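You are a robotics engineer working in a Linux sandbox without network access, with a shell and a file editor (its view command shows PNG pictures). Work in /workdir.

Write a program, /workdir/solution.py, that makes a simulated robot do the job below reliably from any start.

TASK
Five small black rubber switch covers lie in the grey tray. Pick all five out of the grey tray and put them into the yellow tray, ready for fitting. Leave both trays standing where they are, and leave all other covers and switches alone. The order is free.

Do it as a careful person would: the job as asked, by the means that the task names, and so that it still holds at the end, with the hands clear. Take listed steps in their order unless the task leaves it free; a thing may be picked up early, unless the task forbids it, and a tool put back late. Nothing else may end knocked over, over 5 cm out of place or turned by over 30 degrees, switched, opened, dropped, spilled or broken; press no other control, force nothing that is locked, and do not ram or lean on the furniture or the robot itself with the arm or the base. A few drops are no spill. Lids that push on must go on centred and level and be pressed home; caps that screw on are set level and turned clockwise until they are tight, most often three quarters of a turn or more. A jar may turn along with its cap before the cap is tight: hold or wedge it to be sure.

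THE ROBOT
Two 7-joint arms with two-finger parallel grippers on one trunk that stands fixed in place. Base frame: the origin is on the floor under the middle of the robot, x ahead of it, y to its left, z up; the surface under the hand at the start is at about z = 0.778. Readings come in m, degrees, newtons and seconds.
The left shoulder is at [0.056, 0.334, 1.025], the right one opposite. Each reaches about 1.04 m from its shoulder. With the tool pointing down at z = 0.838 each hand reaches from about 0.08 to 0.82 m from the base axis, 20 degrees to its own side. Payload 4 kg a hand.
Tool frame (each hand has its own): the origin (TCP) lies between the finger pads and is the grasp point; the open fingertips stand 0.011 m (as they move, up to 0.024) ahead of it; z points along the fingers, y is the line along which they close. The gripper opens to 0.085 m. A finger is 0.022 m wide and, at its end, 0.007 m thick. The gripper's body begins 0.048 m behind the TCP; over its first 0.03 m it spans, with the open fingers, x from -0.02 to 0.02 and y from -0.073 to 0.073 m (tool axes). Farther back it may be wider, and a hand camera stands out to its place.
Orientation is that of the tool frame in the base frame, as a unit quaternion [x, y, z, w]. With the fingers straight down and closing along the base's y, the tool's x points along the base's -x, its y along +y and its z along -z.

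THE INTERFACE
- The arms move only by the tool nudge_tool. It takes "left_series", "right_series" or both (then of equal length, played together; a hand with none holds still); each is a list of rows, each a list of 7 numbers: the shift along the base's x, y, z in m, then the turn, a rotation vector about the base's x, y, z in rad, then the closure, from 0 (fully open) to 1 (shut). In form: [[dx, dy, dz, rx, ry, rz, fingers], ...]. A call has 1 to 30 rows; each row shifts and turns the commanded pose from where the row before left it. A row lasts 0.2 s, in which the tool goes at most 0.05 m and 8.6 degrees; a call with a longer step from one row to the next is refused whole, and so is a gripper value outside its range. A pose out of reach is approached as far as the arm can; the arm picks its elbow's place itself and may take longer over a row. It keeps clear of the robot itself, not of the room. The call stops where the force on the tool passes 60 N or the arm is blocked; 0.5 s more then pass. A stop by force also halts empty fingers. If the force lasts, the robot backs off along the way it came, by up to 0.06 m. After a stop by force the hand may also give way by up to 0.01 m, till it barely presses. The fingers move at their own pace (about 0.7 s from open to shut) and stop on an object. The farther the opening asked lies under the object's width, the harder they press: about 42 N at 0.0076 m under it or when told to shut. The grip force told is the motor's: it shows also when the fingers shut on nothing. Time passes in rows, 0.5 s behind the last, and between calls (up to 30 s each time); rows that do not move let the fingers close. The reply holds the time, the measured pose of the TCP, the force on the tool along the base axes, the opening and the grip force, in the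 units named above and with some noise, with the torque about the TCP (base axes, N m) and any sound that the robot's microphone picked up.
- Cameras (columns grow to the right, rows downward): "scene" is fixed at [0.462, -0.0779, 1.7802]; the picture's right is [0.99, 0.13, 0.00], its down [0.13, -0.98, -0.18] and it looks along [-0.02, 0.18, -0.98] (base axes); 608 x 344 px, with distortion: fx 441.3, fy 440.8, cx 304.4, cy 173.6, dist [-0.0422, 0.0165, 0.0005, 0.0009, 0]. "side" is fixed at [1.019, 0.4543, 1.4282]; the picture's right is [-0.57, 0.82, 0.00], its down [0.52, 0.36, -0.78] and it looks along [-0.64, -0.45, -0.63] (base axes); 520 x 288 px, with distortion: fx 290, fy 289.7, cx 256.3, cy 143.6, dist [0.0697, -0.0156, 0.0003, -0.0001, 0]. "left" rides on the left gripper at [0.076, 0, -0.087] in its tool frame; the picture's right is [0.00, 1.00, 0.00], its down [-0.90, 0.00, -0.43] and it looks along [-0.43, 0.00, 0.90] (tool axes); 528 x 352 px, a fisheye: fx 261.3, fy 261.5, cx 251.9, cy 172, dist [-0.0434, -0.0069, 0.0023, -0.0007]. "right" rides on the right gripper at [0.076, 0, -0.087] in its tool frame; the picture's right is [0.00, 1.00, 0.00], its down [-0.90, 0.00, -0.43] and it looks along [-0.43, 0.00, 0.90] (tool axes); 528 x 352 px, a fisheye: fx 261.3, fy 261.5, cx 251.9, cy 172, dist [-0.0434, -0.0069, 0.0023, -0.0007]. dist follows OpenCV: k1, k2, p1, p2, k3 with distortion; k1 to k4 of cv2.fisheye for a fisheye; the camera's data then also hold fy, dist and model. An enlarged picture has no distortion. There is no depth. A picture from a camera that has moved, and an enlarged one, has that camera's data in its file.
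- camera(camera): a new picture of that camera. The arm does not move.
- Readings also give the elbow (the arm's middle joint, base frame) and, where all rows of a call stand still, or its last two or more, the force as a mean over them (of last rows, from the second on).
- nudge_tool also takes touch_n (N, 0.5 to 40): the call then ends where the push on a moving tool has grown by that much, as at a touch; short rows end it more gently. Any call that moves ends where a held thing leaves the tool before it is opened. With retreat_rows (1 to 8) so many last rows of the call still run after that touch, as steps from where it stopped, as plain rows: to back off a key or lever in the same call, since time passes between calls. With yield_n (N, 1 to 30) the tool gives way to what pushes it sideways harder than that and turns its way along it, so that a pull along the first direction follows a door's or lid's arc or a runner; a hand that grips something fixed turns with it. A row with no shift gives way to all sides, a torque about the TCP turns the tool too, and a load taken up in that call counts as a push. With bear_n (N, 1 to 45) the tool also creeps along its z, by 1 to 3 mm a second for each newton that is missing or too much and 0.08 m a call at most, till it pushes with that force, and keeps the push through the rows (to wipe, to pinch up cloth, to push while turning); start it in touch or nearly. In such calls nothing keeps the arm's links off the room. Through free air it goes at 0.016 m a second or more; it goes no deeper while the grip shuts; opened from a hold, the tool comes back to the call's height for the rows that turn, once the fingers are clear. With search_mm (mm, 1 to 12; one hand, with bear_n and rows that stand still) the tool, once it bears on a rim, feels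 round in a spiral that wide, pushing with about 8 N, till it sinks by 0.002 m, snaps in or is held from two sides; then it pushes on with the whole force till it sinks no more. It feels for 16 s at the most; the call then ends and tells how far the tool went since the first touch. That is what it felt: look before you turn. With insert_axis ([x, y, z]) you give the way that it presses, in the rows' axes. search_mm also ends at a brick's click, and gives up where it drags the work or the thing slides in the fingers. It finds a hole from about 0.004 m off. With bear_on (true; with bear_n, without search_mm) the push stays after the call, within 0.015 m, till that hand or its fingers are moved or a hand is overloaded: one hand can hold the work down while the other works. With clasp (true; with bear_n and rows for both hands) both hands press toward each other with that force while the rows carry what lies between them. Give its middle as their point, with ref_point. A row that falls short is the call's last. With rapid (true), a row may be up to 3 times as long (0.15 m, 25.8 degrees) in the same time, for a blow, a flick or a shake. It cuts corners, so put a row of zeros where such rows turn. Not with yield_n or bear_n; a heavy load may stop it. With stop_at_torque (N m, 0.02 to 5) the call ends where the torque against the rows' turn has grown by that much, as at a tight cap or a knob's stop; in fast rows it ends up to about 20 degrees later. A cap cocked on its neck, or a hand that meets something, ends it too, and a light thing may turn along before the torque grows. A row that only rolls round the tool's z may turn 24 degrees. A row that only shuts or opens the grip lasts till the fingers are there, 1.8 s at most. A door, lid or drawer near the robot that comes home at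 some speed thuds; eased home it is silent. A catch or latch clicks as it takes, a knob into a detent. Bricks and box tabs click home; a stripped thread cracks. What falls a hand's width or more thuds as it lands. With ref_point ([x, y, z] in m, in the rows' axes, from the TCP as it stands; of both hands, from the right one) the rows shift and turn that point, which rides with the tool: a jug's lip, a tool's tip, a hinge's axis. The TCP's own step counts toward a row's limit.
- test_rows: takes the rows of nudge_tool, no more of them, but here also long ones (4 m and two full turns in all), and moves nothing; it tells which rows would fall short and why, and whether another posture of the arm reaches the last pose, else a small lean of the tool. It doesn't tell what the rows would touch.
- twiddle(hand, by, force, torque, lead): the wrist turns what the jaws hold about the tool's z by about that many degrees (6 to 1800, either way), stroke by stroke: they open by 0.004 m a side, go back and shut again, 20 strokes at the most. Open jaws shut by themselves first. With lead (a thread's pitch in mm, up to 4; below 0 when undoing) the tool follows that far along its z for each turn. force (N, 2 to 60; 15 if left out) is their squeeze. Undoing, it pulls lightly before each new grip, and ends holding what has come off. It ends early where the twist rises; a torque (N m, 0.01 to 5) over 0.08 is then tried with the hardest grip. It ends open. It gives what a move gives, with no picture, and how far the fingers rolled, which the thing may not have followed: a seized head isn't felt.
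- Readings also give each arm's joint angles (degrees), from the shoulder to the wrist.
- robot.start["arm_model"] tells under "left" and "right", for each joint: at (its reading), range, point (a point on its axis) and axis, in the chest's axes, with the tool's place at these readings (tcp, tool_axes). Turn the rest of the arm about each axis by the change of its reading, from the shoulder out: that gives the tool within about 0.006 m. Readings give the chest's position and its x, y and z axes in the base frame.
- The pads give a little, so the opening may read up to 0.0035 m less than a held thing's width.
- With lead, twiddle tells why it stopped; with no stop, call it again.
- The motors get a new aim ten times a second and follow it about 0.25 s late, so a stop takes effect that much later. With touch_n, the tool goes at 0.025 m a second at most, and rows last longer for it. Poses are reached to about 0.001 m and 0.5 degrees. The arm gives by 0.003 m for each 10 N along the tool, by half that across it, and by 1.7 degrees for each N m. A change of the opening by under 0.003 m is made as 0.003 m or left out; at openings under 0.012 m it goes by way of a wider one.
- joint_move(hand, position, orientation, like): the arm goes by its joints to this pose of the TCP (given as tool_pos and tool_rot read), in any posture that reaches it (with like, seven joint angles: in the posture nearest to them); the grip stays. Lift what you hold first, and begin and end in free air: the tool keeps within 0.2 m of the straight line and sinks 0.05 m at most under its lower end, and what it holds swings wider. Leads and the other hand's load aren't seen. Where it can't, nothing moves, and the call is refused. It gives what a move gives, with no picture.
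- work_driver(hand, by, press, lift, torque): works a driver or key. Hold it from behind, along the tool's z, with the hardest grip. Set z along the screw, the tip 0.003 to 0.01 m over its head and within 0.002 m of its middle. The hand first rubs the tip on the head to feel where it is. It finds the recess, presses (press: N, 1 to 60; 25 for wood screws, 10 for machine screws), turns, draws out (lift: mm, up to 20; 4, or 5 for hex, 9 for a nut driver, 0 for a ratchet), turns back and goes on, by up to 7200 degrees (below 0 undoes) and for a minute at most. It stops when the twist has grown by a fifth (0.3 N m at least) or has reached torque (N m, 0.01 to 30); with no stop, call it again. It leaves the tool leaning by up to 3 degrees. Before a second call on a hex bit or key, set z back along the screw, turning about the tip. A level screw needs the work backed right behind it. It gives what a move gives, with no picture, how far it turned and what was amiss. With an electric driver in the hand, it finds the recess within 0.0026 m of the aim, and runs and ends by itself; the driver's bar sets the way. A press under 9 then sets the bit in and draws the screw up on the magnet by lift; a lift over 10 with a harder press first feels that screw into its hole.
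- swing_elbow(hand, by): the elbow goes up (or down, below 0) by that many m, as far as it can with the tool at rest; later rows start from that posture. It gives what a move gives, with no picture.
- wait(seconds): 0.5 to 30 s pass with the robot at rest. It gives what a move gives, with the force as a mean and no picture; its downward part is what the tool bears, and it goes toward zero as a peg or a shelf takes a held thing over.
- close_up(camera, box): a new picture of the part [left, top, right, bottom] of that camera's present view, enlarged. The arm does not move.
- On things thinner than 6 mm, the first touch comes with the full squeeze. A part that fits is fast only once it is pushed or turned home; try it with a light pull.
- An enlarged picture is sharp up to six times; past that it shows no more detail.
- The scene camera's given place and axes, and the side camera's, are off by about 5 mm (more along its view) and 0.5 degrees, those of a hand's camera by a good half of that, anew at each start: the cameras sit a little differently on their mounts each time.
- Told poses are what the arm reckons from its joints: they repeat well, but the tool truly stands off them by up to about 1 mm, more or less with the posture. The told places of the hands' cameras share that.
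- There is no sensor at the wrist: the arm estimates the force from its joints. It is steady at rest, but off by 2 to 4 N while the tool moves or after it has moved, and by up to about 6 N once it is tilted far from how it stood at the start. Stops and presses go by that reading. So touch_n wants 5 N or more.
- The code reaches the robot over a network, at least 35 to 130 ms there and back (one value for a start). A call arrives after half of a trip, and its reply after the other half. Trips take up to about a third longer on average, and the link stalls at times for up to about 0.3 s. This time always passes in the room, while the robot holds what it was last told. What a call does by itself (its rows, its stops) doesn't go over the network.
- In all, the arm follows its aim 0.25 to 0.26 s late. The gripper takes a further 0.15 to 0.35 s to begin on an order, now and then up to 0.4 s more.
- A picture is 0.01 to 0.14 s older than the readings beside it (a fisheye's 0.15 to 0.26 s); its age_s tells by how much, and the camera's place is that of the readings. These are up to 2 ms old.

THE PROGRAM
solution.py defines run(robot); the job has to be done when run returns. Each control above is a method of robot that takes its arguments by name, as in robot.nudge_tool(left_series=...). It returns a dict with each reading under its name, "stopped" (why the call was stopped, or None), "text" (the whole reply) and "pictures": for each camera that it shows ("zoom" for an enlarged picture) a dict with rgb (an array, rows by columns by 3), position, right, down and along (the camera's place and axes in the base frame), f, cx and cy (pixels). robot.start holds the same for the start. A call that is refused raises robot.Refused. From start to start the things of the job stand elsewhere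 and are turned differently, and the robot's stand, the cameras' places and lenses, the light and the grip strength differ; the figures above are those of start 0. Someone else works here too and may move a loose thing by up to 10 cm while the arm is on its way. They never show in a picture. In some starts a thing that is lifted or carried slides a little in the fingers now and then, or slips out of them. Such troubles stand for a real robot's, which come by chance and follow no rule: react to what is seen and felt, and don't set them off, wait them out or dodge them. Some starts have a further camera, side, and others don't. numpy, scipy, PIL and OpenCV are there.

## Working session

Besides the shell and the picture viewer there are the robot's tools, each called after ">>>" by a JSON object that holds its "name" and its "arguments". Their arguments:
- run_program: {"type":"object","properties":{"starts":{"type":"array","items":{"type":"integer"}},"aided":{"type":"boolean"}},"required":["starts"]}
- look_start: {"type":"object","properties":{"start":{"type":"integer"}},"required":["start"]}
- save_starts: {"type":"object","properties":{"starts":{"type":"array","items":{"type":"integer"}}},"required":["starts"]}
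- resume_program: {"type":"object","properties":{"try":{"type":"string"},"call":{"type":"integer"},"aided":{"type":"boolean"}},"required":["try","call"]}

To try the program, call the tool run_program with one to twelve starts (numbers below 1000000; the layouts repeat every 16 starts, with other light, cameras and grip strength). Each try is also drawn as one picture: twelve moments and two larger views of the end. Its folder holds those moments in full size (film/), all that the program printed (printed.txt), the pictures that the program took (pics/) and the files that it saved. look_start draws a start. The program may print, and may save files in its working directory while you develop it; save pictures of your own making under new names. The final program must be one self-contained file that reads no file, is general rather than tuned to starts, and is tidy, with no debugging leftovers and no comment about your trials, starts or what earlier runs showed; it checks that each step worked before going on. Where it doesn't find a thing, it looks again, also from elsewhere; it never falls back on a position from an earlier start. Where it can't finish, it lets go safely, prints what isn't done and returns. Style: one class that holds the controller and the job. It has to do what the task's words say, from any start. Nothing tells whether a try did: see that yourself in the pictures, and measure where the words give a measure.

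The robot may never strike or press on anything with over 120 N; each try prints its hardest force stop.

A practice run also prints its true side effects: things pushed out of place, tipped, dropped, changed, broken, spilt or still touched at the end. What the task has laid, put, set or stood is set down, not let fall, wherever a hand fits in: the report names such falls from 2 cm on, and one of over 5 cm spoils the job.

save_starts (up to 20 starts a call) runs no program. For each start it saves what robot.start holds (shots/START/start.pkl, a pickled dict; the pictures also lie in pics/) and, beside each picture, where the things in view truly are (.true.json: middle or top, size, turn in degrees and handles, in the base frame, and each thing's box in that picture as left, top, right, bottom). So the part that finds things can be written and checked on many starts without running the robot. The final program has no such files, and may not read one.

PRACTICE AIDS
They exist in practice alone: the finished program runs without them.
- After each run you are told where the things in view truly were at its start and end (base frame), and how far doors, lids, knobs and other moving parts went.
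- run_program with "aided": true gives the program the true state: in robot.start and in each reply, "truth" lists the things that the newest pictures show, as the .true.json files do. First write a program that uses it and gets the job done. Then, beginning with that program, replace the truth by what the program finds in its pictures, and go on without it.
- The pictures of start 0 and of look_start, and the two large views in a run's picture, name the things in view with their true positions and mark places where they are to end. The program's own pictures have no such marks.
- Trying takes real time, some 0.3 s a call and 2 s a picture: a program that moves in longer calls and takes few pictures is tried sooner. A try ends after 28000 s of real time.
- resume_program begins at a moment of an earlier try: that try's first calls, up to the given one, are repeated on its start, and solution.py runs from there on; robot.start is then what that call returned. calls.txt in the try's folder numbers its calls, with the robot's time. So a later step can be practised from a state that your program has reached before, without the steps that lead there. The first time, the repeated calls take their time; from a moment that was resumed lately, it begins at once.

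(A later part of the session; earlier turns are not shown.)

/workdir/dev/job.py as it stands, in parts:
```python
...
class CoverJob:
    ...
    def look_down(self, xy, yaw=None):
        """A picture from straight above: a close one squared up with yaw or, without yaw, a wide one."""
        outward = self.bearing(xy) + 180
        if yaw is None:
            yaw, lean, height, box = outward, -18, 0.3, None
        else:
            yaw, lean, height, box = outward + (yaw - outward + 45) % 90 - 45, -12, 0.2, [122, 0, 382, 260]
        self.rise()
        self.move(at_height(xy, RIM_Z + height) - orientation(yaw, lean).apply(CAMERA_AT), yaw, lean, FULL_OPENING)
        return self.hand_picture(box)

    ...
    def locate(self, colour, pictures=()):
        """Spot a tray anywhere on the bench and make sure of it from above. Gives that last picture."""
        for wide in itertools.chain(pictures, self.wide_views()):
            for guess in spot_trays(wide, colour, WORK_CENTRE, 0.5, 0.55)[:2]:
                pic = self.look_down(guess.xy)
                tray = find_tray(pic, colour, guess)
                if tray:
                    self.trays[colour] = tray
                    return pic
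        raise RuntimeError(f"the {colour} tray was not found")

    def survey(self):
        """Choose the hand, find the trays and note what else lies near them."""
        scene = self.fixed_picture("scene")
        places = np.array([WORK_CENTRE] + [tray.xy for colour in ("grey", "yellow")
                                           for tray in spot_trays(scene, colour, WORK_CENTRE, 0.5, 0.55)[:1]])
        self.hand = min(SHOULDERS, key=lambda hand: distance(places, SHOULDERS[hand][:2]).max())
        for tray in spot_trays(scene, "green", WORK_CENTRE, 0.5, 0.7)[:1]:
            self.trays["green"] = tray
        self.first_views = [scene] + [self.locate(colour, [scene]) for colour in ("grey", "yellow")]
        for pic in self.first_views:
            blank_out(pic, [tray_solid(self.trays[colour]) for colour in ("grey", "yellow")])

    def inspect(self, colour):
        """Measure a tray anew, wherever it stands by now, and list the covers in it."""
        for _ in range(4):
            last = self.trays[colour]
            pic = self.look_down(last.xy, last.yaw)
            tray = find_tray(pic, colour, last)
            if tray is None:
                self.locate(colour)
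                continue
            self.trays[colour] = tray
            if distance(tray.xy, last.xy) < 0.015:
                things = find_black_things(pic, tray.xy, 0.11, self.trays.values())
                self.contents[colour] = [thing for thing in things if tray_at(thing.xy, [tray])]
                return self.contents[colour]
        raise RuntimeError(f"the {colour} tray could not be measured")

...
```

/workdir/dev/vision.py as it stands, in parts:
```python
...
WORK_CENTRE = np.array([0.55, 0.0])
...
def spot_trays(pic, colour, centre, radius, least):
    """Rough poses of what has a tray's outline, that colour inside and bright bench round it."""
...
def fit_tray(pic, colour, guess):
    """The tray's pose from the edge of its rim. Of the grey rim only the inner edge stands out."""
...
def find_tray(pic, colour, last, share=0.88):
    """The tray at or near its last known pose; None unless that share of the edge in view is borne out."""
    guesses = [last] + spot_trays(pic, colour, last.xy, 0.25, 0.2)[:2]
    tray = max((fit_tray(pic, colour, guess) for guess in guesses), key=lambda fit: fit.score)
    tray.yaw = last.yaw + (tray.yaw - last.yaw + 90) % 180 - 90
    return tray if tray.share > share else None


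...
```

```bash
cd /workdir && cat dev/vision.py
```

```text
"""Moves the five rubber covers from the grey tray into the yellow tray.

The trays are spotted with the fixed cameras and measured, like the covers, with a hand camera.
A cover is carried by its plate, with the fingertips just off the floor. One that lies too near a
wall for that is first drawn into the open by its boot or, failing that, raked out with one finger.
A cover that slips out is looked for and picked up again. Lengths are in metres, angles in degrees.
"""
import itertools
from types import SimpleNamespace

import cv2
import numpy as np
from scipy.spatial.transform import Rotation

COVER_COUNT = 5
BENCH_Z = 0.778
TRAY_FLOOR_Z = 0.782
RIM_Z = 0.823
TRAY_HALF = np.array([0.085, 0.060])
TRAY_WALL = 0.003
TRAY_CORNER = 0.012

# A cover's own x runs from the boot to the round end with the screw hole.
COVER_HALF = np.array([0.025, 0.011])
COVER_CORNERS = (0.011, 0.004)
PLATE_HEIGHT = 0.007
BOOT_AT = np.array([-0.014, 0.0])
BOOT_HEIGHT = 0.020
KNOB_FOOT = 0.014
KNOB_WIDTH = 0.010
TUMBLED_HEIGHT = 0.025
RUBBER_SHADE = -1.42
HOLLOW_SHADE = -2.2

FULL_OPENING = 0.085
CAMERA_AT = np.array([0.0763, 0.0, -0.0867])
CAMERA_AXES = np.array([[0.0, 1.0, 0.0], [-0.9026, 0.0, -0.4304], [-0.4304, 0.0, 0.9026]])
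# Distance behind the fingertip, the finger's thickness there and half its width.
FINGER_PROFILE = np.array([[0.000, 0.0075, 0.011], [0.006, 0.0075, 0.011], [0.008, 0.014, 0.011],
                           [0.036, 0.014, 0.011], [0.040, 0.018, 0.0145], [0.046, 0.030, 0.0145],
                           [0.055, 0.040, 0.020], [0.080, 0.065, 0.020]])
SHOULDERS = {"left": np.array([0.06, 0.33, 1.025]), "right": np.array([0.06, -0.33, 1.025])}
PARKED = {"left": np.array([0.35, 0.45, 1.1]), "right": np.array([0.35, -0.45, 1.1])}
POSTURES = {"left": [-20, 5, 0, 100, 0, 75, 20], "right": [20, 5, 0, 100, 0, 75, -20]}
ARM_LENGTH = 0.722
WRIST_TO_TCP = 0.3095
WORK_CENTRE = np.array([0.55, 0.0])

HOVER_Z = RIM_Z + 0.038
CARRY_Z = RIM_Z + 0.008
TOUCH_FORCE = 6
TIP_GAP = 0.0012
RELEASE_PLAY = 0.007
RAKE_OPENING = 0.027
SAG = 0.04
HEADROOM = 0.014
LEANS = (0, -3, 3, -6, 6, -9, 9, -12, 12, -16, 16, -20, 20)
GOOD_MERIT = 0.0035
MAX_ROUNDS = 40
# Two staggered rows across the yellow tray leave room for the fingers beside each cover.
SLOTS = np.array([[-0.042, 0.027], [0.042, 0.027], [0.0, 0.027], [-0.021, -0.027], [0.021, -0.027]])


# Geometry

def unit(yaw):
    angle = np.radians(yaw)
    return np.stack([np.cos(angle), np.sin(angle)], -1)


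def turned(xy, yaw):
    c, s = np.cos(np.radians(yaw)), np.sin(np.radians(yaw))
    return np.stack([c * xy[..., 0] - s * xy[..., 1], s * xy[..., 0] + c * xy[..., 1]], -1)


def in_frame(thing, xy):
    return turned(xy - thing.xy, -thing.yaw)


def from_frame(thing, xy):
    return thing.xy + turned(xy, thing.yaw)


def placed(poses, points):
    """Points of a thing's own frame at each of the poses (x, y, yaw): an array (poses, points, 2)."""
    return poses[:, None, :2] + turned(points[None], poses[:, None, 2])


def at_height(xy, z):
    return np.concatenate([xy, np.broadcast_to(z, xy.shape[:-1])[..., None]], -1)


def distance(a, b):
    return np.linalg.norm(a - b, axis=-1)


def grid(*axes):
    return np.array(list(itertools.product(*axes)), float)


def span(limit, step):
    return np.arange(-round(limit / step), round(limit / step) + 1) * step


def ramp(value, low, high):
    return np.clip((value - low) / (high - low), 0, 1)


def box_distance(xy, half):
    """Signed distance from a rectangle, below zero inside."""
    excess = np.abs(xy) - half
    return np.linalg.norm(np.maximum(excess, 0), axis=-1) + np.minimum(excess.max(-1), 0)


def outline(half, radius, spacing):
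    """Points and outward normals round a rectangle; radius: of the corners at +x and at -x."""
    points, normals = [], []
    radii = np.broadcast_to(radius, 2)[[0, 1, 1, 0]]
    centres = np.array([[1, 1], [-1, 1], [-1, -1], [1, -1]]) * (half - radii[:, None])
    for k in range(4):
        count = max(1, round(radii[k] * np.pi / 2 / spacing))
        arc = unit(90 * (k + (np.arange(count) + 0.5) / count))
        side, following = unit(90.0 * (k + 1)), (k + 1) % 4
        a, b = centres[k] + radii[k] * side, centres[following] + radii[following] * side
        count = round(distance(a, b) / spacing)
        share = (np.arange(count)[:, None] + 0.5) / max(count, 1)
        points += [centres[k] + radii[k] * arc, a + share * (b - a)]
        normals += [arc, np.tile(side, (count, 1))]
    return np.vstack(points), np.vstack(normals)


def orientation(yaw, lean):
    """Fingers down and closing across yaw; lean swings their tips toward yaw."""
    return Rotation.from_euler("ZY", [yaw, 180 - lean], degrees=True)


def tip_ahead(opening):
    """How far the fingertips stand ahead of the TCP: they swing forward as they shut."""
    return np.sqrt(0.0575 ** 2 - (opening / 2 - 0.0056) ** 2) - 0.0332


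def finger_points(opening, behind):
    """Cross-sections of the fingers, so far behind their tips: an array (2, sections, points, 3) in the tool frame."""
    x, y = np.array([(x, y) for x in span(1, 0.5) for y in (0, 0.5, 1) if abs(x) == 1 or y != 0.5]).T
    thickness, half_width = (np.interp(behind, FINGER_PROFILE[:, 0], size)[:, None] for size in FINGER_PROFILE.T[1:])
    sections = np.stack([x * half_width, opening / 2 + y * thickness], -1)
    finger = at_height(sections, tip_ahead(opening) - behind[:, None])
    return np.stack([finger, finger * [1, -1, 1]])


def finger_solids(opening):
    sections = finger_points(opening, FINGER_PROFILE[:, 0])
    return [np.vstack(pair) for finger in sections for pair in zip(finger, finger[1:])]


def tray_solid(tray):
    corners = grid(*[(-half, half) for half in TRAY_HALF], (BENCH_Z, RIM_Z))
    return at_height(from_frame(tray, corners[:, :2]), corners[:, 2])


def tray_at(xy, trays):
    return next((tray for tray in trays if box_distance(in_frame(tray, xy), TRAY_HALF) < 0), None)


# Pictures

def read_picture(reply, camera):
    """A picture with its camera's data, balanced so that the pale bench is white."""
    shot = reply["pictures"][camera]
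    rgb = cv2.GaussianBlur(shot["rgb"].astype(np.float32), (0, 0), 0.7)
    paleness = rgb.min(2)
    rgb /= np.maximum(np.median(rgb[paleness >= np.percentile(paleness, 88)], 0), 1.0)
    return SimpleNamespace(
        rgb=rgb, position=np.array(shot["position"], float),
        axes=np.array([shot["right"], shot["down"], shot["along"]], float),
        focal=np.array([shot["f"], shot.get("fy", shot["f"])]), centre=np.array([shot["cx"], shot["cy"]]),
        model=shot.get("model"), dist=shot.get("dist"))


def project(pic, points):
    local = (points - pic.position) @ pic.axes.T
    xy = local[..., :2] / np.maximum(local[..., 2:], 1e-3)
    r2 = (xy ** 2).sum(-1, keepdims=True)
    if pic.model == "fisheye":
        r = np.sqrt(r2) + 1e-9
        theta = np.arctan(r)
        xy = xy * theta * np.polyval([*pic.dist[::-1], 1], theta ** 2) / r
    elif pic.dist is not None:
        xy = xy * np.polyval([pic.dist[4], pic.dist[1], pic.dist[0], 1], np.minimum(r2, 2))
    return np.clip(xy * pic.focal + pic.centre, -1e4, 1e4).astype(np.float32)


def sample(pic, image, points):
    """The image at an array (n, m, 3) of points; NaN where it doesn't show them."""
    return cv2.remap(image, project(pic, points), None, cv2.INTER_LINEAR,
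                     borderMode=cv2.BORDER_CONSTANT, borderValue=(np.nan,) * 4)


def blank_out(pic, solids):
    """Hide convex solids, each given by its corners."""
    mask = np.zeros(pic.rgb.shape[:2], np.uint8)
    for corners in solids:
        cv2.fillConvexPoly(mask, cv2.convexHull(project(pic, corners).astype(np.int32)), 1)
    pic.rgb[cv2.dilate(mask, np.ones((round(0.025 * pic.focal[0]) | 1,) * 2, np.uint8)) > 0] = np.nan


def plan_cells(centre, radius, cell):
    return np.stack(np.meshgrid(span(radius, cell), span(radius, cell)), -1) + centre


def lightness(pic):
    """Log of the brightest channel: near 0 on the bench and below -1.5 on black rubber."""
    return np.log(pic.rgb.max(-1) + 0.05)


def rubber_image(pic):
    """Like lightness, but colour counts as light, so that even shiny rubber is darker than a coloured tray."""
    return np.log(pic.rgb.max(-1) + np.ptp(pic.rgb, axis=-1) + 0.05)


def colour_likeness(pic, colour):
    red, green, blue = np.moveaxis(pic.rgb, -1, 0)
    top = pic.rgb.max(-1) + 0.03
    if colour == "yellow":
        return ramp((green - blue) / top, 0.1, 0.45) * ramp((red - green) / top, -0.1, 0.05)
    if colour == "green":
        return ramp((green - np.maximum(red, blue)) / top, 0.05, 0.5)
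    return ramp(np.ptp(pic.rgb, axis=-1) / top, 0.4, 0.2) * ramp(top, 0.85, 0.65)


def edge_contrast(pic, image, points, normals, reach):
    return sample(pic, image, points + reach * normals) - sample(pic, image, points - reach * normals)


def silhouette_contrast(pic, image, poses, shape, foot, top, reach):
    """Contrast across a standing shape's silhouette, which runs along its foot where it faces the camera."""
    xy, outward = placed(poses, shape[0]), turned(shape[1][None], poses[:, None, 2])
    facing = ((pic.position[:2] - xy) * outward).sum(-1) > 0
    return edge_contrast(pic, image, at_height(xy, np.where(facing, foot, top)), at_height(outward, 0.0), reach)


def edge_score(contrast, scale):
    return np.nan_to_num(contrast / np.hypot(contrast, scale)).mean(-1)


def climb(score, start, step, levels):
    """Pattern search. score(candidates, size) is told how coarse the search still is."""
    moves = grid(*[(0, -s, s) for s in step])
    best = np.array(start, float)
    for size in 0.5 ** np.arange(levels):
        for _ in range(8):
            values = score(best + size * moves, size)
            winner = int(np.argmax(values))
            best = best + size * moves[winner]
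            if winner == 0:
                break
    return best, values[winner]


def match_outline(plan, cell, shape, scale):
    """For each cell of a plan view: how well a dark shape centred there fits, and at which yaw."""
    points, normals = shape
    slopes = np.nan_to_num(np.gradient(plan))[::-1]
    slopes = (slopes / np.sqrt((slopes ** 2).sum(0) + scale ** 2)).astype(np.float32)
    size = int(distance(points, 0).max() / cell) + 2
    yaws = np.arange(0.0, 180.0, 5.0)
    scores = np.zeros((len(yaws), *plan.shape), np.float32)
    for score, yaw in zip(scores, yaws):
        columns, rows = (np.round(turned(points, yaw) / cell).astype(int) + size).T
        for slope, weights in zip(slopes, turned(normals, yaw).T):
            kernel = np.zeros((2 * size + 1,) * 2, np.float32)
            np.add.at(kernel, (rows, columns), weights / len(points))
            score += cv2.filter2D(slope, -1, kernel, borderType=cv2.BORDER_CONSTANT)
    return scores.max(0), yaws[scores.argmax(0)]


def peaks(score, yaws, cells, least, apart):
    """Rough poses at the summits of a score map, the best first."""
    found = []
    while score.max() > least:
        at = np.unravel_index(score.argmax(), score.shape)
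        found.append(SimpleNamespace(xy=cells[at], yaw=yaws[at]))
        score = np.where(distance(cells, cells[at]) < apart, 0, score)
    return found


def tool_in_picture(pic):
    axes = pic.axes.T @ CAMERA_AXES
    return pic.position - axes @ CAMERA_AT, axes


def camera_offset(pic):
    """How far the hand camera sits off its told place (tool axes), from the edges of the open fingers."""
    edges = [((0.011, 0.007, -0.005), (0.011, 0.007, -0.010), (0, 1, 0), 4),
             ((0.0103, 0.001, -0.0018), (0.0103, 0.0065, -0.0018), (0.83, 0, 0.55), 12),
             ((0.006, 0, 0), (-0.006, 0, 0), (0, -1, 0), 10),
             ((-0.011, 0, -0.007), (-0.011, 0, -0.025), (0, -1, 0), 10)]
    points = np.vstack([np.linspace(a, b, n) for a, b, _, n in edges]) + [0, 0.0426, 0.011]
    normals = np.vstack([np.tile(normal, (n, 1)) for _, _, normal, n in edges])
    points, normals = (np.vstack([one, one * [1, -1, 1]]) for one in (points, normals))
    tcp, axes = tool_in_picture(pic)
    image = pic.rgb.max(-1)

    def contrast(offsets, reach):
        return edge_contrast(pic, image, tcp + (points - offsets[:, None]) @ axes.T, normals @ axes.T, reach)

    trials = grid(*[span(0.012, 0.0015)] * 3)
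    start = trials[np.argmax(edge_score(contrast(trials, 0.0013), 0.2))]
    offset, _ = climb(lambda o, size: edge_score(contrast(o, max(0.001 * size, 0.0003)), 0.4), start, [0.001] * 3, 5)
    return offset, np.mean(contrast(offset[None], 0.0006) > 0.12)


# Finding trays

def tray_image(pic, colour):
    """An image in which the tray is darker than what lies round it."""
    return lightness(pic) if colour == "grey" else -colour_likeness(pic, colour)


def spot_trays(pic, colour, centre, radius, least):
    """Rough poses of what has a tray's outline, that colour inside and bright bench round it."""
    cell = 0.004
    cells = plan_cells(centre, radius, cell)
    points = at_height(cells, RIM_Z)
    blur = cell * pic.focal[0] / abs(pic.position[2] - RIM_Z) / 2
    plan = sample(pic, cv2.GaussianBlur(tray_image(pic, colour), (0, 0), blur), points)
    score, yaws = match_outline(plan, cell, outline(TRAY_HALF - 0.001, TRAY_CORNER, cell), 0.06)
    like, bench = (np.nan_to_num(sample(pic, image, points), nan=0.5)
                   for image in (colour_likeness(pic, colour), ramp(pic.rgb.max(-1), 0.4, 0.7)))
    ring = np.abs(distance(plan_cells(0, 0.12, cell), 0) - 0.11) < 0.01
    score *= ramp(cv2.blur(like, (20, 20)), 0.1, 0.55) * ramp(cv2.filter2D(bench, -1, ring / ring.sum()), 0, 0.7)
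    return peaks(score, yaws, cells, least, 0.1)


def fit_tray(pic, colour, guess):
    """The tray's pose from the edge of its rim. Of the grey rim only the inner edge stands out."""
    image = tray_image(pic, colour)
    inset, foot = (TRAY_WALL, RIM_Z) if colour == "grey" else (0.0, BENCH_Z)
    shape = outline(TRAY_HALF - inset, TRAY_CORNER - inset, 0.004)

    def contrast(poses, reach):
        return silhouette_contrast(pic, image, poses, shape, foot, RIM_Z, reach)

    trials = [*guess.xy, guess.yaw] + grid(span(0.009, 0.0015), span(0.009, 0.0015), span(6, 1.5))
    start = trials[np.argmax(edge_score(contrast(trials, 0.0015), 0.15))]
    pose, score = climb(lambda p, size: edge_score(contrast(p, 0.001), 0.25), start, [0.001, 0.001, 0.7], 3)
    edge = contrast(pose[None], 0.0012)
    return SimpleNamespace(xy=pose[:2], yaw=pose[2], score=score,
                           share=np.mean(edge > 0.07) / max(np.isfinite(edge).mean(), 0.4))


def find_tray(pic, colour, last, share=0.88):
    """The tray at or near its last known pose; None unless that share of the edge in view is borne out."""
    guesses = [last] + spot_trays(pic, colour, last.xy, 0.25, 0.2)[:2]
    tray = max((fit_tray(pic, colour, guess) for guess in guesses), key=lambda fit: fit.score)
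    tray.yaw = last.yaw + (tray.yaw - last.yaw + 90) % 180 - 90
    return tray if tray.share > share else None


# Finding covers

def ring_lightness(pic, image, centre, radii, z):
    values = sample(pic, image, at_height(centre + np.multiply.outer(radii, unit(np.arange(0, 360, 15))), z))
    return np.median(np.nan_to_num(values))


def shades(pic, image, thing, half):
    """The image all over a rectangle in the thing's frame; 0 where it isn't shown."""
    xy = from_frame(thing, grid(span(half[0], 0.001), span(half[1], 0.001)))
    return np.nan_to_num(sample(pic, image, at_height(xy[None], TRAY_FLOOR_Z + 0.01)))


def darkest(pic, image, cover):
    return np.percentile(shades(pic, image, cover, COVER_HALF - 0.003), 1)


def fit_cover(pic, image, xy, yaw, floor, upright=True):
    """A cover fitted to the edges near a rough pose. The plate of a tumbled one lies higher."""
    shape = outline(COVER_HALF, COVER_CORNERS, 0.002)
    foot, top = (0.001, np.where(shape[0][:, 0] > 0, 1, 0.5) * PLATE_HEIGHT) if upright else (0.007, 0.014)

    def score(poses, size):
        reach = max(0.0015 * size, 0.0007)
        return edge_score(silhouette_contrast(pic, image, poses, shape, floor + foot, floor + top, reach), 0.3)

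    pose, value = climb(score, [*xy, yaw], [0.001, 0.001, 3.0], 4)
    return SimpleNamespace(xy=pose[:2], yaw=pose[2], half=COVER_HALF, floor=floor, upright=upright, score=value)


def floor_at(xy, trays):
    return TRAY_FLOOR_Z if tray_at(xy, trays) else BENCH_Z


def outlined_covers(pic, cells, cell, trays):
    """The covers whose whole outline shows."""
    image = rubber_image(pic)
    plan = sample(pic, image, at_height(cells, TRAY_FLOOR_Z + 0.004))
    score, yaws = match_outline(plan, cell, outline(COVER_HALF, 0.007, 2 * cell), 0.06)
    fits = []
    for guess in peaks(score, yaws, cells, 0.45, 0.015):
        if darkest(pic, image, guess) > RUBBER_SHADE + 0.1:
            continue
        # Only the hollow underside is darker than the boot. On top, the boot's end is the squarer and the darker one.
        floor = floor_at(guess.xy, trays)
        upright = darkest(pic, image, fit_cover(pic, image, guess.xy, guess.yaw, floor)) > HOLLOW_SHADE
        ends = [ring_lightness(pic, image, from_frame(guess, end * BOOT_AT), [0.0065, 0.008], floor + 0.008)
                for end in (1, -1)]
        ways = [fit_cover(pic, image, guess.xy, guess.yaw + turn, floor, upright) for turn in (0, 180)]
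        fits.append(ways[np.argmax([way.score - 0.3 * upright * end for way, end in zip(ways, ends)])])
    covers = []
    for cover in sorted(fits, key=lambda fit: -fit.score):
        spine = from_frame(cover, np.outer(span(0.018, 0.006), [1, 0]))
        plain = cover.score > (0.5 if darkest(pic, image, cover) < RUBBER_SHADE else 0.6)
        if plain and all(box_distance(in_frame(other, spine), other.half).min() > 0.002 for other in covers):
            covers.append(cover)
    return covers


def dark_patches(pic, cells, cell, trays, known):
    """Black things other than the known covers, such as a cover that has tumbled."""
    z = TRAY_FLOOR_Z + 0.008
    plan = np.nan_to_num(sample(pic, rubber_image(pic), at_height(cells, z)))
    # The shade along a wall is longer than any cover, so it stays in the background.
    line = np.ones((1, round(0.065 / cell)), np.uint8)
    background = np.minimum(*[cv2.morphologyEx(plan, cv2.MORPH_CLOSE, kernel) for kernel in (line, line.T)])
    dark = (plan < background - 0.25) & (plan < -1.0)
    at_rim = pic.position[:2] + (cells - pic.position[:2]) * (pic.position[2] - RIM_Z) / (pic.position[2] - z)
    for tray in trays:
        low, high = (box_distance(in_frame(tray, xy), TRAY_HALF) for xy in (cells, at_rim))
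        dark &= (np.maximum(low, high) < -TRAY_WALL) | (np.minimum(low, high) > 0)
    for cover in known:
        dark &= box_distance(in_frame(cover, cells), cover.half) > 0.002
    disc = cv2.getStructuringElement(cv2.MORPH_ELLIPSE, (round(0.005 / cell),) * 2)
    dark = cv2.morphologyEx(cv2.morphologyEx(dark.astype(np.uint8), cv2.MORPH_OPEN, disc), cv2.MORPH_CLOSE, disc)
    count, labels = cv2.connectedComponents(dark)
    patches = []
    for patch in (labels == label for label in range(1, count)):
        if (patch & (plan < RUBBER_SHADE) & (plan < background - 0.4)).sum() * cell ** 2 > 1e-4:
            xy, size, yaw = cv2.minAreaRect(cells[patch].astype(np.float32))
            patches.append(SimpleNamespace(xy=np.array(xy), yaw=yaw + 90 * (size[1] > size[0]), upright=False,
                                           half=np.sort(size)[::-1] / 2, floor=floor_at(np.array(xy), trays)))
    return patches


def find_black_things(pic, centre, radius, trays):
    cell = 0.001
    nearest = min(trays, key=lambda tray: box_distance(in_frame(tray, centre), TRAY_HALF))
    covers = outlined_covers(pic, plan_cells(centre, radius, cell), cell, trays)
    along_walls = centre + turned(plan_cells(0, radius, cell), nearest.yaw)
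    return covers + dark_patches(pic, along_walls, cell, trays, covers)
```

```bash
cd /workdir && cat dev/gates.py && cat dev/build.sh && ls runs | tail -30
```

```text
import sys,os,re; sys.path.insert(0,'/workdir/dev'); os.chdir('/workdir')
from util import *
from vision import *
from multiprocessing import Pool
def loadpic(p):
    j=json.load(open(p+'.json')); j['rgb']=cv2.imread(p+'.png')[:,:,::-1].copy(); return j
TRUE={}
for d in glob.glob('runs/009_*')+glob.glob('runs/010_*'):
    T=trays_of(d[5:]); s=int(d.split('start')[1])
    TRUE[s]={c:SimpleNamespace(xy=np.array(t['centre'][:2]),yaw=t['yaw']) for t in T for c in ('grey','yellow','green') if t['name'].startswith(c)}
def starts():
    R={}
    for d in sorted(glob.glob('runs/0*')):
        k=int(d[5:8])
        if k in (9,10,11,12) or k>=20: R[int(d.split('start')[1])]=d
    return R
def pictures(d):
    out=[]
    for p in sorted(glob.glob(d+'/pics/*.json')):
        if p.endswith('true.json') or '/000_' in p: continue
        out.append(p[:-5])
    return out
def handpic(j,offset=None):
    pic=rp(j); tcp,ax=tool_in_picture(pic)
    if offset is not None: pic.position=pic.position+ax@offset
    blank_out(pic,[tcp+f@ax.T for f in finger_solids(0.085)]); return pic
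def first_views(s,d):
    T=TRUE[s%16]; V={}
    for p in pictures(d)[:14]:
        kind=p.split('_')[-1]; j=json.load(open(p+'.json'))
        if kind in('scene','side'): V.setdefault(kind,p); continue
        c=min(('grey','yellow'),key=lambda c:distance(T[c].xy,np.array(j['position'][:2])))
        if distance(T[c].xy,np.array(j['position'][:2]))<0.025 and j['position'][2]>1.0: V.setdefault((c,'close' if kind=='zoom' else 'wide'),p)
    return V
def spot_score(pic,colour,centre,radius,true):
    import vision
    keep={}
    old=vision.peaks
    def spy(score,yaws,cells,least,apart): keep.update(score=score,cells=cells); return old(score,yaws,cells,least,apart)
    vision.peaks=spy; G=spot_trays(pic,colour,centre,radius,0.2); vision.peaks=old
    near=distance(keep['cells'],true.xy)<0.03
    return keep['score'][near].max(), keep['score'][distance(keep['cells'],true.xy)>0.1].max(), G
def one(a):
    s,d=a; T=TRUE[s%16]; V=first_views(s,d); r={'s':s}
    off=None
    if ('grey','close') in V:
        off,r['trust']=camera_offset(rp(loadpic(V['grey','close'])))
    for c in ('grey','yellow'):
        r[c+' scene'],r[c+' scene false'],_=spot_score(rp(loadpic(V['scene'])),c,WORK_CENTRE,0.5,T[c])
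        for k in ('wide','close'):
            if (c,k) not in V: continue
            pic=handpic(loadpic(V[c,k]),off if k=='close' else None)
            r['%s %s spot'%(c,k)],r['%s %s false'%(c,k)],G=spot_score(pic,c,T[c].xy,0.25,T[c])
            t=max((fit_tray(pic,c,g) for g in [T[c]]+G[:2]),key=lambda f:f.score)
            r['%s %s share'%(c,k)]=t.share; r['%s %s score'%(c,k)]=t.score; r['%s %s err'%(c,k)]=1000*distance(t.xy,T[c].xy)
    return r
if __name__=='__main__':
    with Pool(2) as p: R=p.map(one,sorted(starts().items()))
    pickle.dump(R,open('dev/gates.pkl','wb'))
    for k in R[0]:
        if k=='s': continue
        L=sorted((r[k],r['s']) for r in R if k in r)
        if 'false' in k or 'err' in k: L=L[::-1]
        print('%-20s'%k,len(L),'med %.2f'%L[len(L)//2][0],' '.join('%.2f(%d)'%x for x in L[:5]))
#!/bin/sh
cd /workdir
cat dev/vision.py dev/job.py > dev/main.py
if [ "$1" = final ]; then cp dev/main.py solution.py; else cat dev/main.py dev/tail.py $1 > solution.py; fi
python -m py_compile solution.py
020_start21
020_start22
020_start23
020_start25
021_start26
021_start27
021_start28
021_start29
021_start30
021_start31
021_start32
021_start33
022_start100
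022_start101
022_start102
022_start103
022_start104
022_start105
023_start106
023_start107
023_start108
023_start109
023_start110
023_start111
023_start112
023_start113
023_start114
023_start115
023_start116
023_start117
```

```bash
cd /workdir && python - <<'E'
import re
v=open('dev/vision.py').read(); j=open('dev/job.py').read()
def rep(s,a,b):
    assert s.count(a)==1,(s.count(a),a); return s.replace(a,b)
v=rep(v,'''def in_frame(thing, xy):''','''def nearest_yaw(yaw, target, period):
    """The yaw, turned by whole periods to lie as near to the target as it can."""
    return target + (yaw - target + period / 2) % period - period / 2


def in_frame(thing, xy):''')
v=rep(v,'def find_tray(pic, colour, last, share=0.88):','def find_tray(pic, colour, last, share):')
v=rep(v,'tray.yaw = last.yaw + (tray.yaw - last.yaw + 90) % 180 - 90','tray.yaw = nearest_yaw(tray.yaw, last.yaw, 180)')
j=rep(j,'outward + (yaw - outward + 45) % 90 - 45, -12','nearest_yaw(yaw, outward, 90), -12')
j=rep(j,'''            for guess in spot_trays(wide, colour, WORK_CENTRE, 0.5, 0.55)[:2]:
                pic = self.look_down(guess.xy)
                tray = find_tray(pic, colour, guess)
                if tray:
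                    self.trays[colour] = tray
                    return pic
''','''            for guess in spot_trays(wide, colour, WORK_CENTRE, 0.5, 0.45)[:2]:
                pic = self.look_down(guess.xy)
                for spotted in spot_trays(pic, colour, guess.xy, 0.25, 0.5)[:1]:
                    tray = fit_tray(pic, colour, spotted)
                    tray.yaw = nearest_yaw(tray.yaw, self.trays.get(colour, tray).yaw, 180)
                    self.trays[colour] = tray
                    return pic
''')
j=rep(j,'for tray in spot_trays(scene, colour, WORK_CENTRE, 0.5, 0.55)[:1]])','for tray in spot_trays(scene, colour, WORK_CENTRE, 0.5, 0.45)[:1]])')
j=rep(j,'''        for _ in range(4):
            last = self.trays[colour]
            pic = self.look_down(last.xy, last.yaw)
            tray = find_tray(pic, colour, last)
''','''        for share in (0.85, 0.7, 0.55, 0.55):
            last = self.trays[colour]
            pic = self.look_down(last.xy, last.yaw)
            tray = find_tray(pic, colour, last, share)
''')
open('dev/vision.py','w').write(v); open('dev/job.py','w').write(j)
E
grep -n "find_tray" dev/*.py | grep -v "^dev/main\|_v[0-9]" | head -20; cat dev/tail.py | head -80; dev/build.sh
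```

```text
dev/job.py:231:            tray = find_tray(pic, colour, last, share)
dev/job.py:253:            found = find_tray(pic, "green", green, 0.75)
dev/job.py:460:        tray = find_tray(self.hand_picture(held=grip), "yellow", last, 0.5)
dev/vision.py:357:def find_tray(pic, colour, last, share):


# ---- development logging ----
import pickle as _pk, functools as _ft, time as _tm
np.set_printoptions(precision=4, suppress=True, linewidth=170)
_LOG = open('log.txt', 'w'); _PICS = []
def _log(*a): print(*a, file=_LOG, flush=True)
def _g(g): return 'grip at %s turn %d lean %d w %.3f op %.3f h %.4f merit %.4f cover %s %.0f up %d' % (g.at, g.turn, g.lean, g.width, g.opening, g.height, g.merit, g.cover.xy, g.cover.yaw, g.cover.upright)
class _Spy:
    def __init__(s, r): s.r = r; s.start = r.start; s.Refused = r.Refused; s.n = 0; s.last = r.start; s.truth = None; s.job = None
    def __getattr__(s, name):
        def call(**kw):
            s.n += 1
            out = getattr(s.r, name)(**kw)
            if name in ('camera', 'close_up'):
                s.truth = out.get('truth')
                _PICS.append(dict(n=s.n, tag=s.job._tag, pic=list(out['pictures'].values())[0], truth=s.truth, offset=s.job.camera_offset, cur={k: v for k, v in s.last.items() if k not in ('pictures', 'truth')}))
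            else:
                s.last = out; h = s.job.hand
                extra = [l[:90] for l in out['text'].split('\n') if l and not l.startswith(('left_', 'right_', 'chest', 'time', 'left joints', 'right joints'))]
                _log('   ', s.n, s.job._tag, out['time'], out[h + '_tool_pos'], 'F', out[h + '_contact_force'], 'w', out[h + '_gripper_width'], 'j', np.round(out[h + '_joint angles']).astype(int).tolist(), extra or '')
            return out
        return call
def _wrap(name, fmt):
    f = getattr(CoverJob, name)
    def g(self, *a, **k):
        old = self._tag; self._tag = name
        r = f(self, *a, **k); self._tag = old
        _log(self.robot.n, name, fmt(self, a, r)); return r
    setattr(CoverJob, name, g)
def _err(self, c):
    T = [t for t in (self.robot.truth or []) if t['name'] == 'new rubber cover']
    if not T: return ''
    t = min(T, key=lambda t: distance(c.xy, t['centre'][:2]))
    return 'err %s dyaw %.0f tilt %s' % (np.round((c.xy - t['centre'][:2]) * 1000, 1), (c.yaw - t['yaw'] + 180) % 360 - 180, t['tilt'])
def _ins(s, a, r):
    t = s.trays[a[0]]
    return '%s %s %.1f score %.2f cam %s %.2f' % (a[0], t.xy, t.yaw, t.score, np.round(s.camera_offset * 1000, 1), s.camera_trust) + ''.join('\n      %s %.0f up %d half %s sc %.2f %s' % (in_frame(t, c.xy), c.yaw - t.yaw, c.upright, c.half, getattr(c, 'score', 0), _err(s, c)) for c in r)
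CoverJob._tag = ''
_wrap('inspect', _ins)
_wrap('survey', lambda s, a, r: '%s %s' % (s.hand, {k: (t.xy, round(t.yaw)) for k, t in s.trays.items()}))
_wrap('plan', lambda s, a, r: '%s %s -> %s' % (r[0], _g(r[1]), r[2]) if r else 'RESULT None')
_wrap('strays_near', lambda s, a, r: '%s %s others %s' % (a[0], [(c.xy, round(c.yaw), c.half, c.upright, _err(s, c)) for c in r[0]], [(c.xy, c.half) for c in r[1]]))
for _n in ('take', 'deliver', 'shift', 'rake', 'still_there', 'yellow_tray_stands', 'first_doubt', 'set_down'): _wrap(_n, lambda s, a, r: 'RESULT %s' % r)
def run(robot):
    spy = _Spy(robot); job = spy.job = CoverJob(spy)
    try: job.run()
    finally: _pk.dump(_PICS, open('log.pkl', 'wb'))
    print('calls', spy.n, 'time', spy.last['time'], 'leads', len(job.leads), 'misses', len(job.misses), 'doubts', len(job.doubts))
```

>>> {"name": "run_program", "arguments": {"starts": [111]}}

```text
start 111: the program ran to its end; ended at 376 s after 202 calls; force stops 0; side effects: none; picture: runs/024_start111/film.png
truly, at the start (base frame, m): new rubber cover middle [0.726, 0.103, 0.79], turned -133.0 degrees; yellow rework tray middle [0.464, -0.143, 0.802], turned 149.0 degrees; new rubber cover middle [0.741, 0.156, 0.79], turned -135.0 degrees; new rubber cover middle [0.682, 0.091, 0.79], turned -133.0 degrees; new rubber cover middle [0.778, 0.119, 0.79], turned -135.0 degrees; new rubber cover middle [0.72, 0.049, 0.79], turned -135.0 degrees; parts scale tare button middle [0.632, -0.314, 0.799], slid to -0.0 (shut 0.0, open 0.002); green OK tray middle [0.718, -0.102, 0.802], turned -135.0 degrees; parts scale middle [0.732, -0.336, 0.789], turned -135.0 degrees; tester's air valve middle [0.886, -0.186, 0.968], turned to 90.0 degrees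 (shut 0.0, open 90.0); grey counting tray middle [0.735, 0.113, 0.8], turned -135.0 degrees; count reset button middle [0.941, -0.142, 0.968], slid to -0.0 (shut 0.0, open 0.004)
truly, at the end (base frame, m): new rubber cover middle [0.499, -0.204, 0.791], turned 60.0 degrees; yellow rework tray middle [0.473, -0.164, 0.802], turned 151.0 degrees; new rubber cover middle [0.469, -0.13, 0.791], turned 61.0 degrees; new rubber cover middle [0.507, -0.149, 0.791], turned 62.0 degrees; new rubber cover middle [0.425, -0.168, 0.791], turned 60.0 degrees; new rubber cover middle [0.461, -0.188, 0.791], turned 66.0 degrees; cover's boot middle [0.455, -0.201, 0.801], slid to 0.0 (shut 0.0, open 0.004); cover's boot middle [0.492, -0.216, 0.802], slid to 0.0 (shut 0.0, open 0.004); cover's boot middle [0.418, -0.18, 0.801], slid to 0.0 (shut 0.0, open 0.004); parts scale tare button middle [0.632, -0.314, 0.799], slid to -0.0 (shut 0.0, open 0.002); cover's boot middle [0.501, -0.161, 0.801], slid to 0.0 (shut 0.0, open 0.004); cover's boot middle [0.463, -0.142, 0.801], slid to 0.0 (shut 0.0, open 0.004)
truly, parts that move: parts scale tare button slides from 0 (shut) to 2 (open) mm: -0 at the start, -0 to -0 on the way, -0 at the end; tester's air valve turns from 0 (shut) to 90 (open) degrees: 90 at the start, 90 to 90 on the way, 90 at the end; count reset button slides from 0 (shut) to 4 (open) mm: -0 at the start, -0 to -0 on the way, -0 at the end; start button slides from 0 (shut) to 4 (open) mm: -0 at the start, -0 to -0 on the way, -0 at the end; cover's boot slides from 0 (shut) to 4 (open) mm: 0 at the start, 0 to 0.4 on the way, 0 at the end; switch plunger slides from 0 (shut) to 8 (open) mm: 0.1 at the start, 0.1 to 0.1 on the way, 0.1 at the end
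Done: all 5 covers lie in the yellow tray.
calls 202 time 375.6 leads 0 misses 0 doubts 0
```

```bash
cd /workdir && grep -v "^    [0-9]" runs/024_start111/log.txt | cut -c1-170 | head -150
```

```text
7 survey left {'green': (array([ 0.718, -0.112]), 45), 'grey': (array([0.7338, 0.117 ]), 44), 'yellow': (array([ 0.4668, -0.1395]), 150)}
9 inspect grey [0.7415 0.111 ] 45.5 score 0.43 cam [ 2.8  2.6 -5.3] 0.97
      [ 0.0326 -0.0202] 179 up 1 half [0.025 0.011] sc 0.79 
      [-0.0145  0.0049] 181 up 1 half [0.025 0.011] sc 0.78 
      [-0.0573 -0.0288] 179 up 1 half [0.025 0.011] sc 0.73 
      [-0.0545  0.0271] 182 up 1 half [0.025 0.011] sc 0.60 
      [0.0327 0.0311] 179 up 1 half [0.025 0.011] sc 0.58 
11 inspect yellow [ 0.466  -0.1412] 149.7 score 0.86 cam [ 2.8  2.6 -5.3] 0.97
11 plan RESULT None
20 inspect grey [0.7395 0.1082] 45.3 score 0.45 cam [ 2.8  2.6 -5.3] 0.97
      [ 0.0363 -0.0195] 179 up 1 half [0.025 0.011] sc 0.79 
      [-0.0109  0.0054] 182 up 1 half [0.025 0.011] sc 0.77 
      [-0.054  -0.0284] 180 up 1 half [0.025 0.011] sc 0.75 
      [-0.0516  0.0274] 181 up 1 half [0.025 0.011] sc 0.60 
      [0.0362 0.0317] 179 up 1 half [0.025 0.011] sc 0.58 
20 plan carry grip at [-0.004  0.   ] turn 0 lean 0 w 0.022 op 0.036 h 0.0012 merit 0.0053 cover [0.728  0.1042] 227 up 1 -> None
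22 still_there RESULT True
24 take RESULT True
27 yellow_tray_stands RESULT True
31 set_down RESULT True
31 deliver RESULT True
34 inspect yellow [ 0.466  -0.1417] 149.7 score 0.82 cam [ 2.8  2.6 -5.3] 0.97
      [-0.0449  0.0243] -89 up 1 half [0.025 0.011] sc 0.82 
34 plan RESULT None
43 inspect grey [0.7398 0.108 ] 45.3 score 0.46 cam [ 2.8  2.6 -5.3] 0.97
      [ 0.0364 -0.0196] 180 up 1 half [0.025 0.011] sc 0.79 
      [-0.0539 -0.0285] 180 up 1 half [0.025 0.011] sc 0.76 
      [0.0362 0.0317] 180 up 1 half [0.025 0.011] sc 0.62 
      [-0.051   0.0273] 182 up 1 half [0.025 0.011] sc 0.61 
43 plan shift grip at [-0.014  0.   ] turn 0 lean -20 w 0.010 op 0.024 h 0.0140 merit 0.0069 cover [0.7792 0.1201] 225 up 1 -> [  0.7342   0.1051 225.    ]
45 still_there RESULT True
47 take RESULT True
51 shift RESULT None
51 plan RESULT None
54 inspect grey [0.7373 0.1152] 45.5 score 0.47 cam [ 2.8  2.6 -5.3] 0.97
      [-0.0095 -0.006 ] 179 up 1 half [0.025 0.011] sc 0.80 
      [-0.0576 -0.0354] 179 up 1 half [0.025 0.011] sc 0.75 
      [-0.0544  0.0205] 181 up 1 half [0.025 0.011] sc 0.61 
      [0.0327 0.0245] 179 up 1 half [0.025 0.011] sc 0.59 
54 plan carry grip at [0.002 0.   ] turn 0 lean -3 w 0.022 op 0.036 h 0.0018 merit 0.0050 cover [0.7349 0.1042] 224 up 1 -> None
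56 still_there RESULT True
58 take RESULT True
61 yellow_tray_stands RESULT True
65 set_down RESULT True
65 deliver RESULT True
68 inspect yellow [ 0.4633 -0.149 ] 150.7 score 0.81 cam [ 2.8  2.6 -5.3] 0.97
      [0.0387 0.0261] -93 up 1 half [0.025 0.011] sc 0.78 
      [-0.0433  0.0256] 89 up 1 half [0.025 0.011] sc 0.77 
68 plan RESULT None
70 inspect grey [0.7375 0.1147] 45.7 score 0.48 cam [ 2.8  2.6 -5.3] 0.97
      [-0.0579 -0.035 ] 179 up 1 half [0.025 0.011] sc 0.75 
      [-0.0546  0.0209] 182 up 1 half [0.025 0.011] sc 0.62 
      [0.0327 0.0247] 179 up 1 half [0.025 0.011] sc 0.60 
70 plan shift grip at [-0.014  0.   ] turn 270 lean -6 w 0.010 op 0.024 h 0.0140 merit 0.0069 cover [0.7221 0.0489] 225 up 1 -> [  0.7371   0.1039 225.    ]
72 still_there RESULT True
74 take RESULT True
78 shift RESULT None
78 plan RESULT None
88 inspect grey [0.7395 0.1085] 45.3 score 0.46 cam [ 2.8  2.6 -5.3] 0.97
      [-0.0034 -0.0014] 181 up 1 half [0.025 0.011] sc 0.80 
      [-0.051   0.0271] 182 up 1 half [0.025 0.011] sc 0.61 
      [0.0361 0.0314] 179 up 1 half [0.025 0.011] sc 0.58 
88 plan carry grip at [0.002 0.   ] turn 0 lean -3 w 0.022 op 0.036 h 0.0018 merit 0.0046 cover [0.7381 0.1051] 226 up 1 -> None
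90 still_there RESULT True
92 take RESULT True
95 yellow_tray_stands RESULT True
99 set_down RESULT True
99 deliver RESULT True
104 inspect yellow [ 0.4745 -0.1628] 151.8 score 0.88 cam [ 2.8  2.6 -5.3] 0.97
      [0.0396 0.0261] -93 up 1 half [0.025 0.011] sc 0.81 
      [-0.0018  0.0294] 94 up 1 half [0.025 0.011] sc 0.80 
      [-0.0426  0.0245] 88 up 1 half [0.025 0.011] sc 0.77 
104 plan RESULT None
113 inspect grey [0.7395 0.1075] 45.5 score 0.46 cam [ 2.8  2.6 -5.3] 0.97
      [-0.0509  0.0267] 181 up 1 half [0.025 0.011] sc 0.62 
      [0.0363 0.0308] 179 up 1 half [0.025 0.011] sc 0.58 
113 plan shift grip at [-0.014  0.   ] turn 240 lean 0 w 0.010 op 0.024 h 0.0140 merit 0.0069 cover [0.6847 0.0899] 227 up 1 -> [  0.6997   0.0849 226.875 ]
115 still_there RESULT True
117 take RESULT True
121 shift RESULT None
121 plan RESULT None
131 inspect grey [0.7393 0.108 ] 45.3 score 0.47 cam [ 2.8  2.6 -5.3] 0.97
      [-0.0427  0.0121] 180 up 1 half [0.025 0.011] sc 0.73 
      [0.036  0.0308] 179 up 1 half [0.025 0.011] sc 0.56 
131 plan carry grip at [0.002 0.   ] turn 0 lean 0 w 0.022 op 0.036 h 0.0012 merit 0.0059 cover [0.7006 0.0861] 225 up 1 -> None
133 still_there RESULT True
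135 take RESULT True
138 yellow_tray_stands RESULT True
142 set_down RESULT True
142 deliver RESULT True
145 inspect yellow [ 0.474  -0.1623] 151.8 score 0.80 cam [ 2.8  2.6 -5.3] 0.97
      [-0.0021  0.0294] 94 up 1 half [0.025 0.011] sc 0.81 
      [0.0393 0.0263] -93 up 1 half [0.025 0.011] sc 0.80 
      [-0.0241 -0.0282] -90 up 1 half [0.025 0.011] sc 0.79 
      [-0.0429  0.0248] 87 up 1 half [0.025 0.011] sc 0.76 
145 plan RESULT None
154 inspect grey [0.7392 0.1082] 45.2 score 0.48 cam [ 2.8  2.6 -5.3] 0.97
      [0.036  0.0308] 180 up 1 half [0.025 0.011] sc 0.60 
154 plan shift grip at [-0.014  0.   ] turn 270 lean -3 w 0.010 op 0.024 h 0.0140 merit 0.0068 cover [0.7427 0.1555] 225 up 1 -> [  0.7327   0.1205 225.    ]
156 still_there RESULT True
158 take RESULT True
162 shift RESULT None
162 plan RESULT None
172 inspect grey [0.739 0.108] 45.3 score 0.49 cam [ 2.8  2.6 -5.3] 0.97
      [0.0052 0.0127] 180 up 1 half [0.025 0.011] sc 0.78 
172 plan carry grip at [0.002 0.   ] turn 0 lean 0 w 0.022 op 0.036 h 0.0012 merit 0.0059 cover [0.7336 0.1206] 225 up 1 -> None
174 still_there RESULT True
176 take RESULT True
179 yellow_tray_stands RESULT True
183 set_down RESULT True
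183 deliver RESULT True
186 inspect yellow [ 0.474  -0.1623] 151.8 score 0.80 cam [ 2.8  2.6 -5.3] 0.97
      [-0.0022  0.0293] 94 up 1 half [0.025 0.011] sc 0.80 
      [0.0392 0.0261] -93 up 1 half [0.025 0.011] sc 0.80 
      [-0.0242 -0.0282] -90 up 1 half [0.025 0.011] sc 0.77 
      [-0.0428  0.0247] 88 up 1 half [0.025 0.011] sc 0.76 
      [ 0.0185 -0.0272] -91 up 1 half [0.025 0.011] sc 0.75 
186 plan RESULT None
198 inspect grey [0.7392 0.1072] 45.4 score 0.49 cam [ 2.8  2.6 -5.3] 0.97
200 inspect yellow [ 0.4743 -0.162 ] 151.8 score 0.78 cam [ 2.8  2.6 -5.3] 0.97
      [-0.0022  0.0295] 94 up 1 half [0.025 0.011] sc 0.80 
      [0.0392 0.0264] -93 up 1 half [0.025 0.011] sc 0.78 
      [-0.0428  0.0249] 88 up 1 half [0.025 0.011] sc 0.76 
      [ 0.0185 -0.0272] -91 up 1 half [0.025 0.011] sc 0.75 
      [-0.0242 -0.028 ] -90 up 1 half [0.025 0.011] sc 0.75 
```

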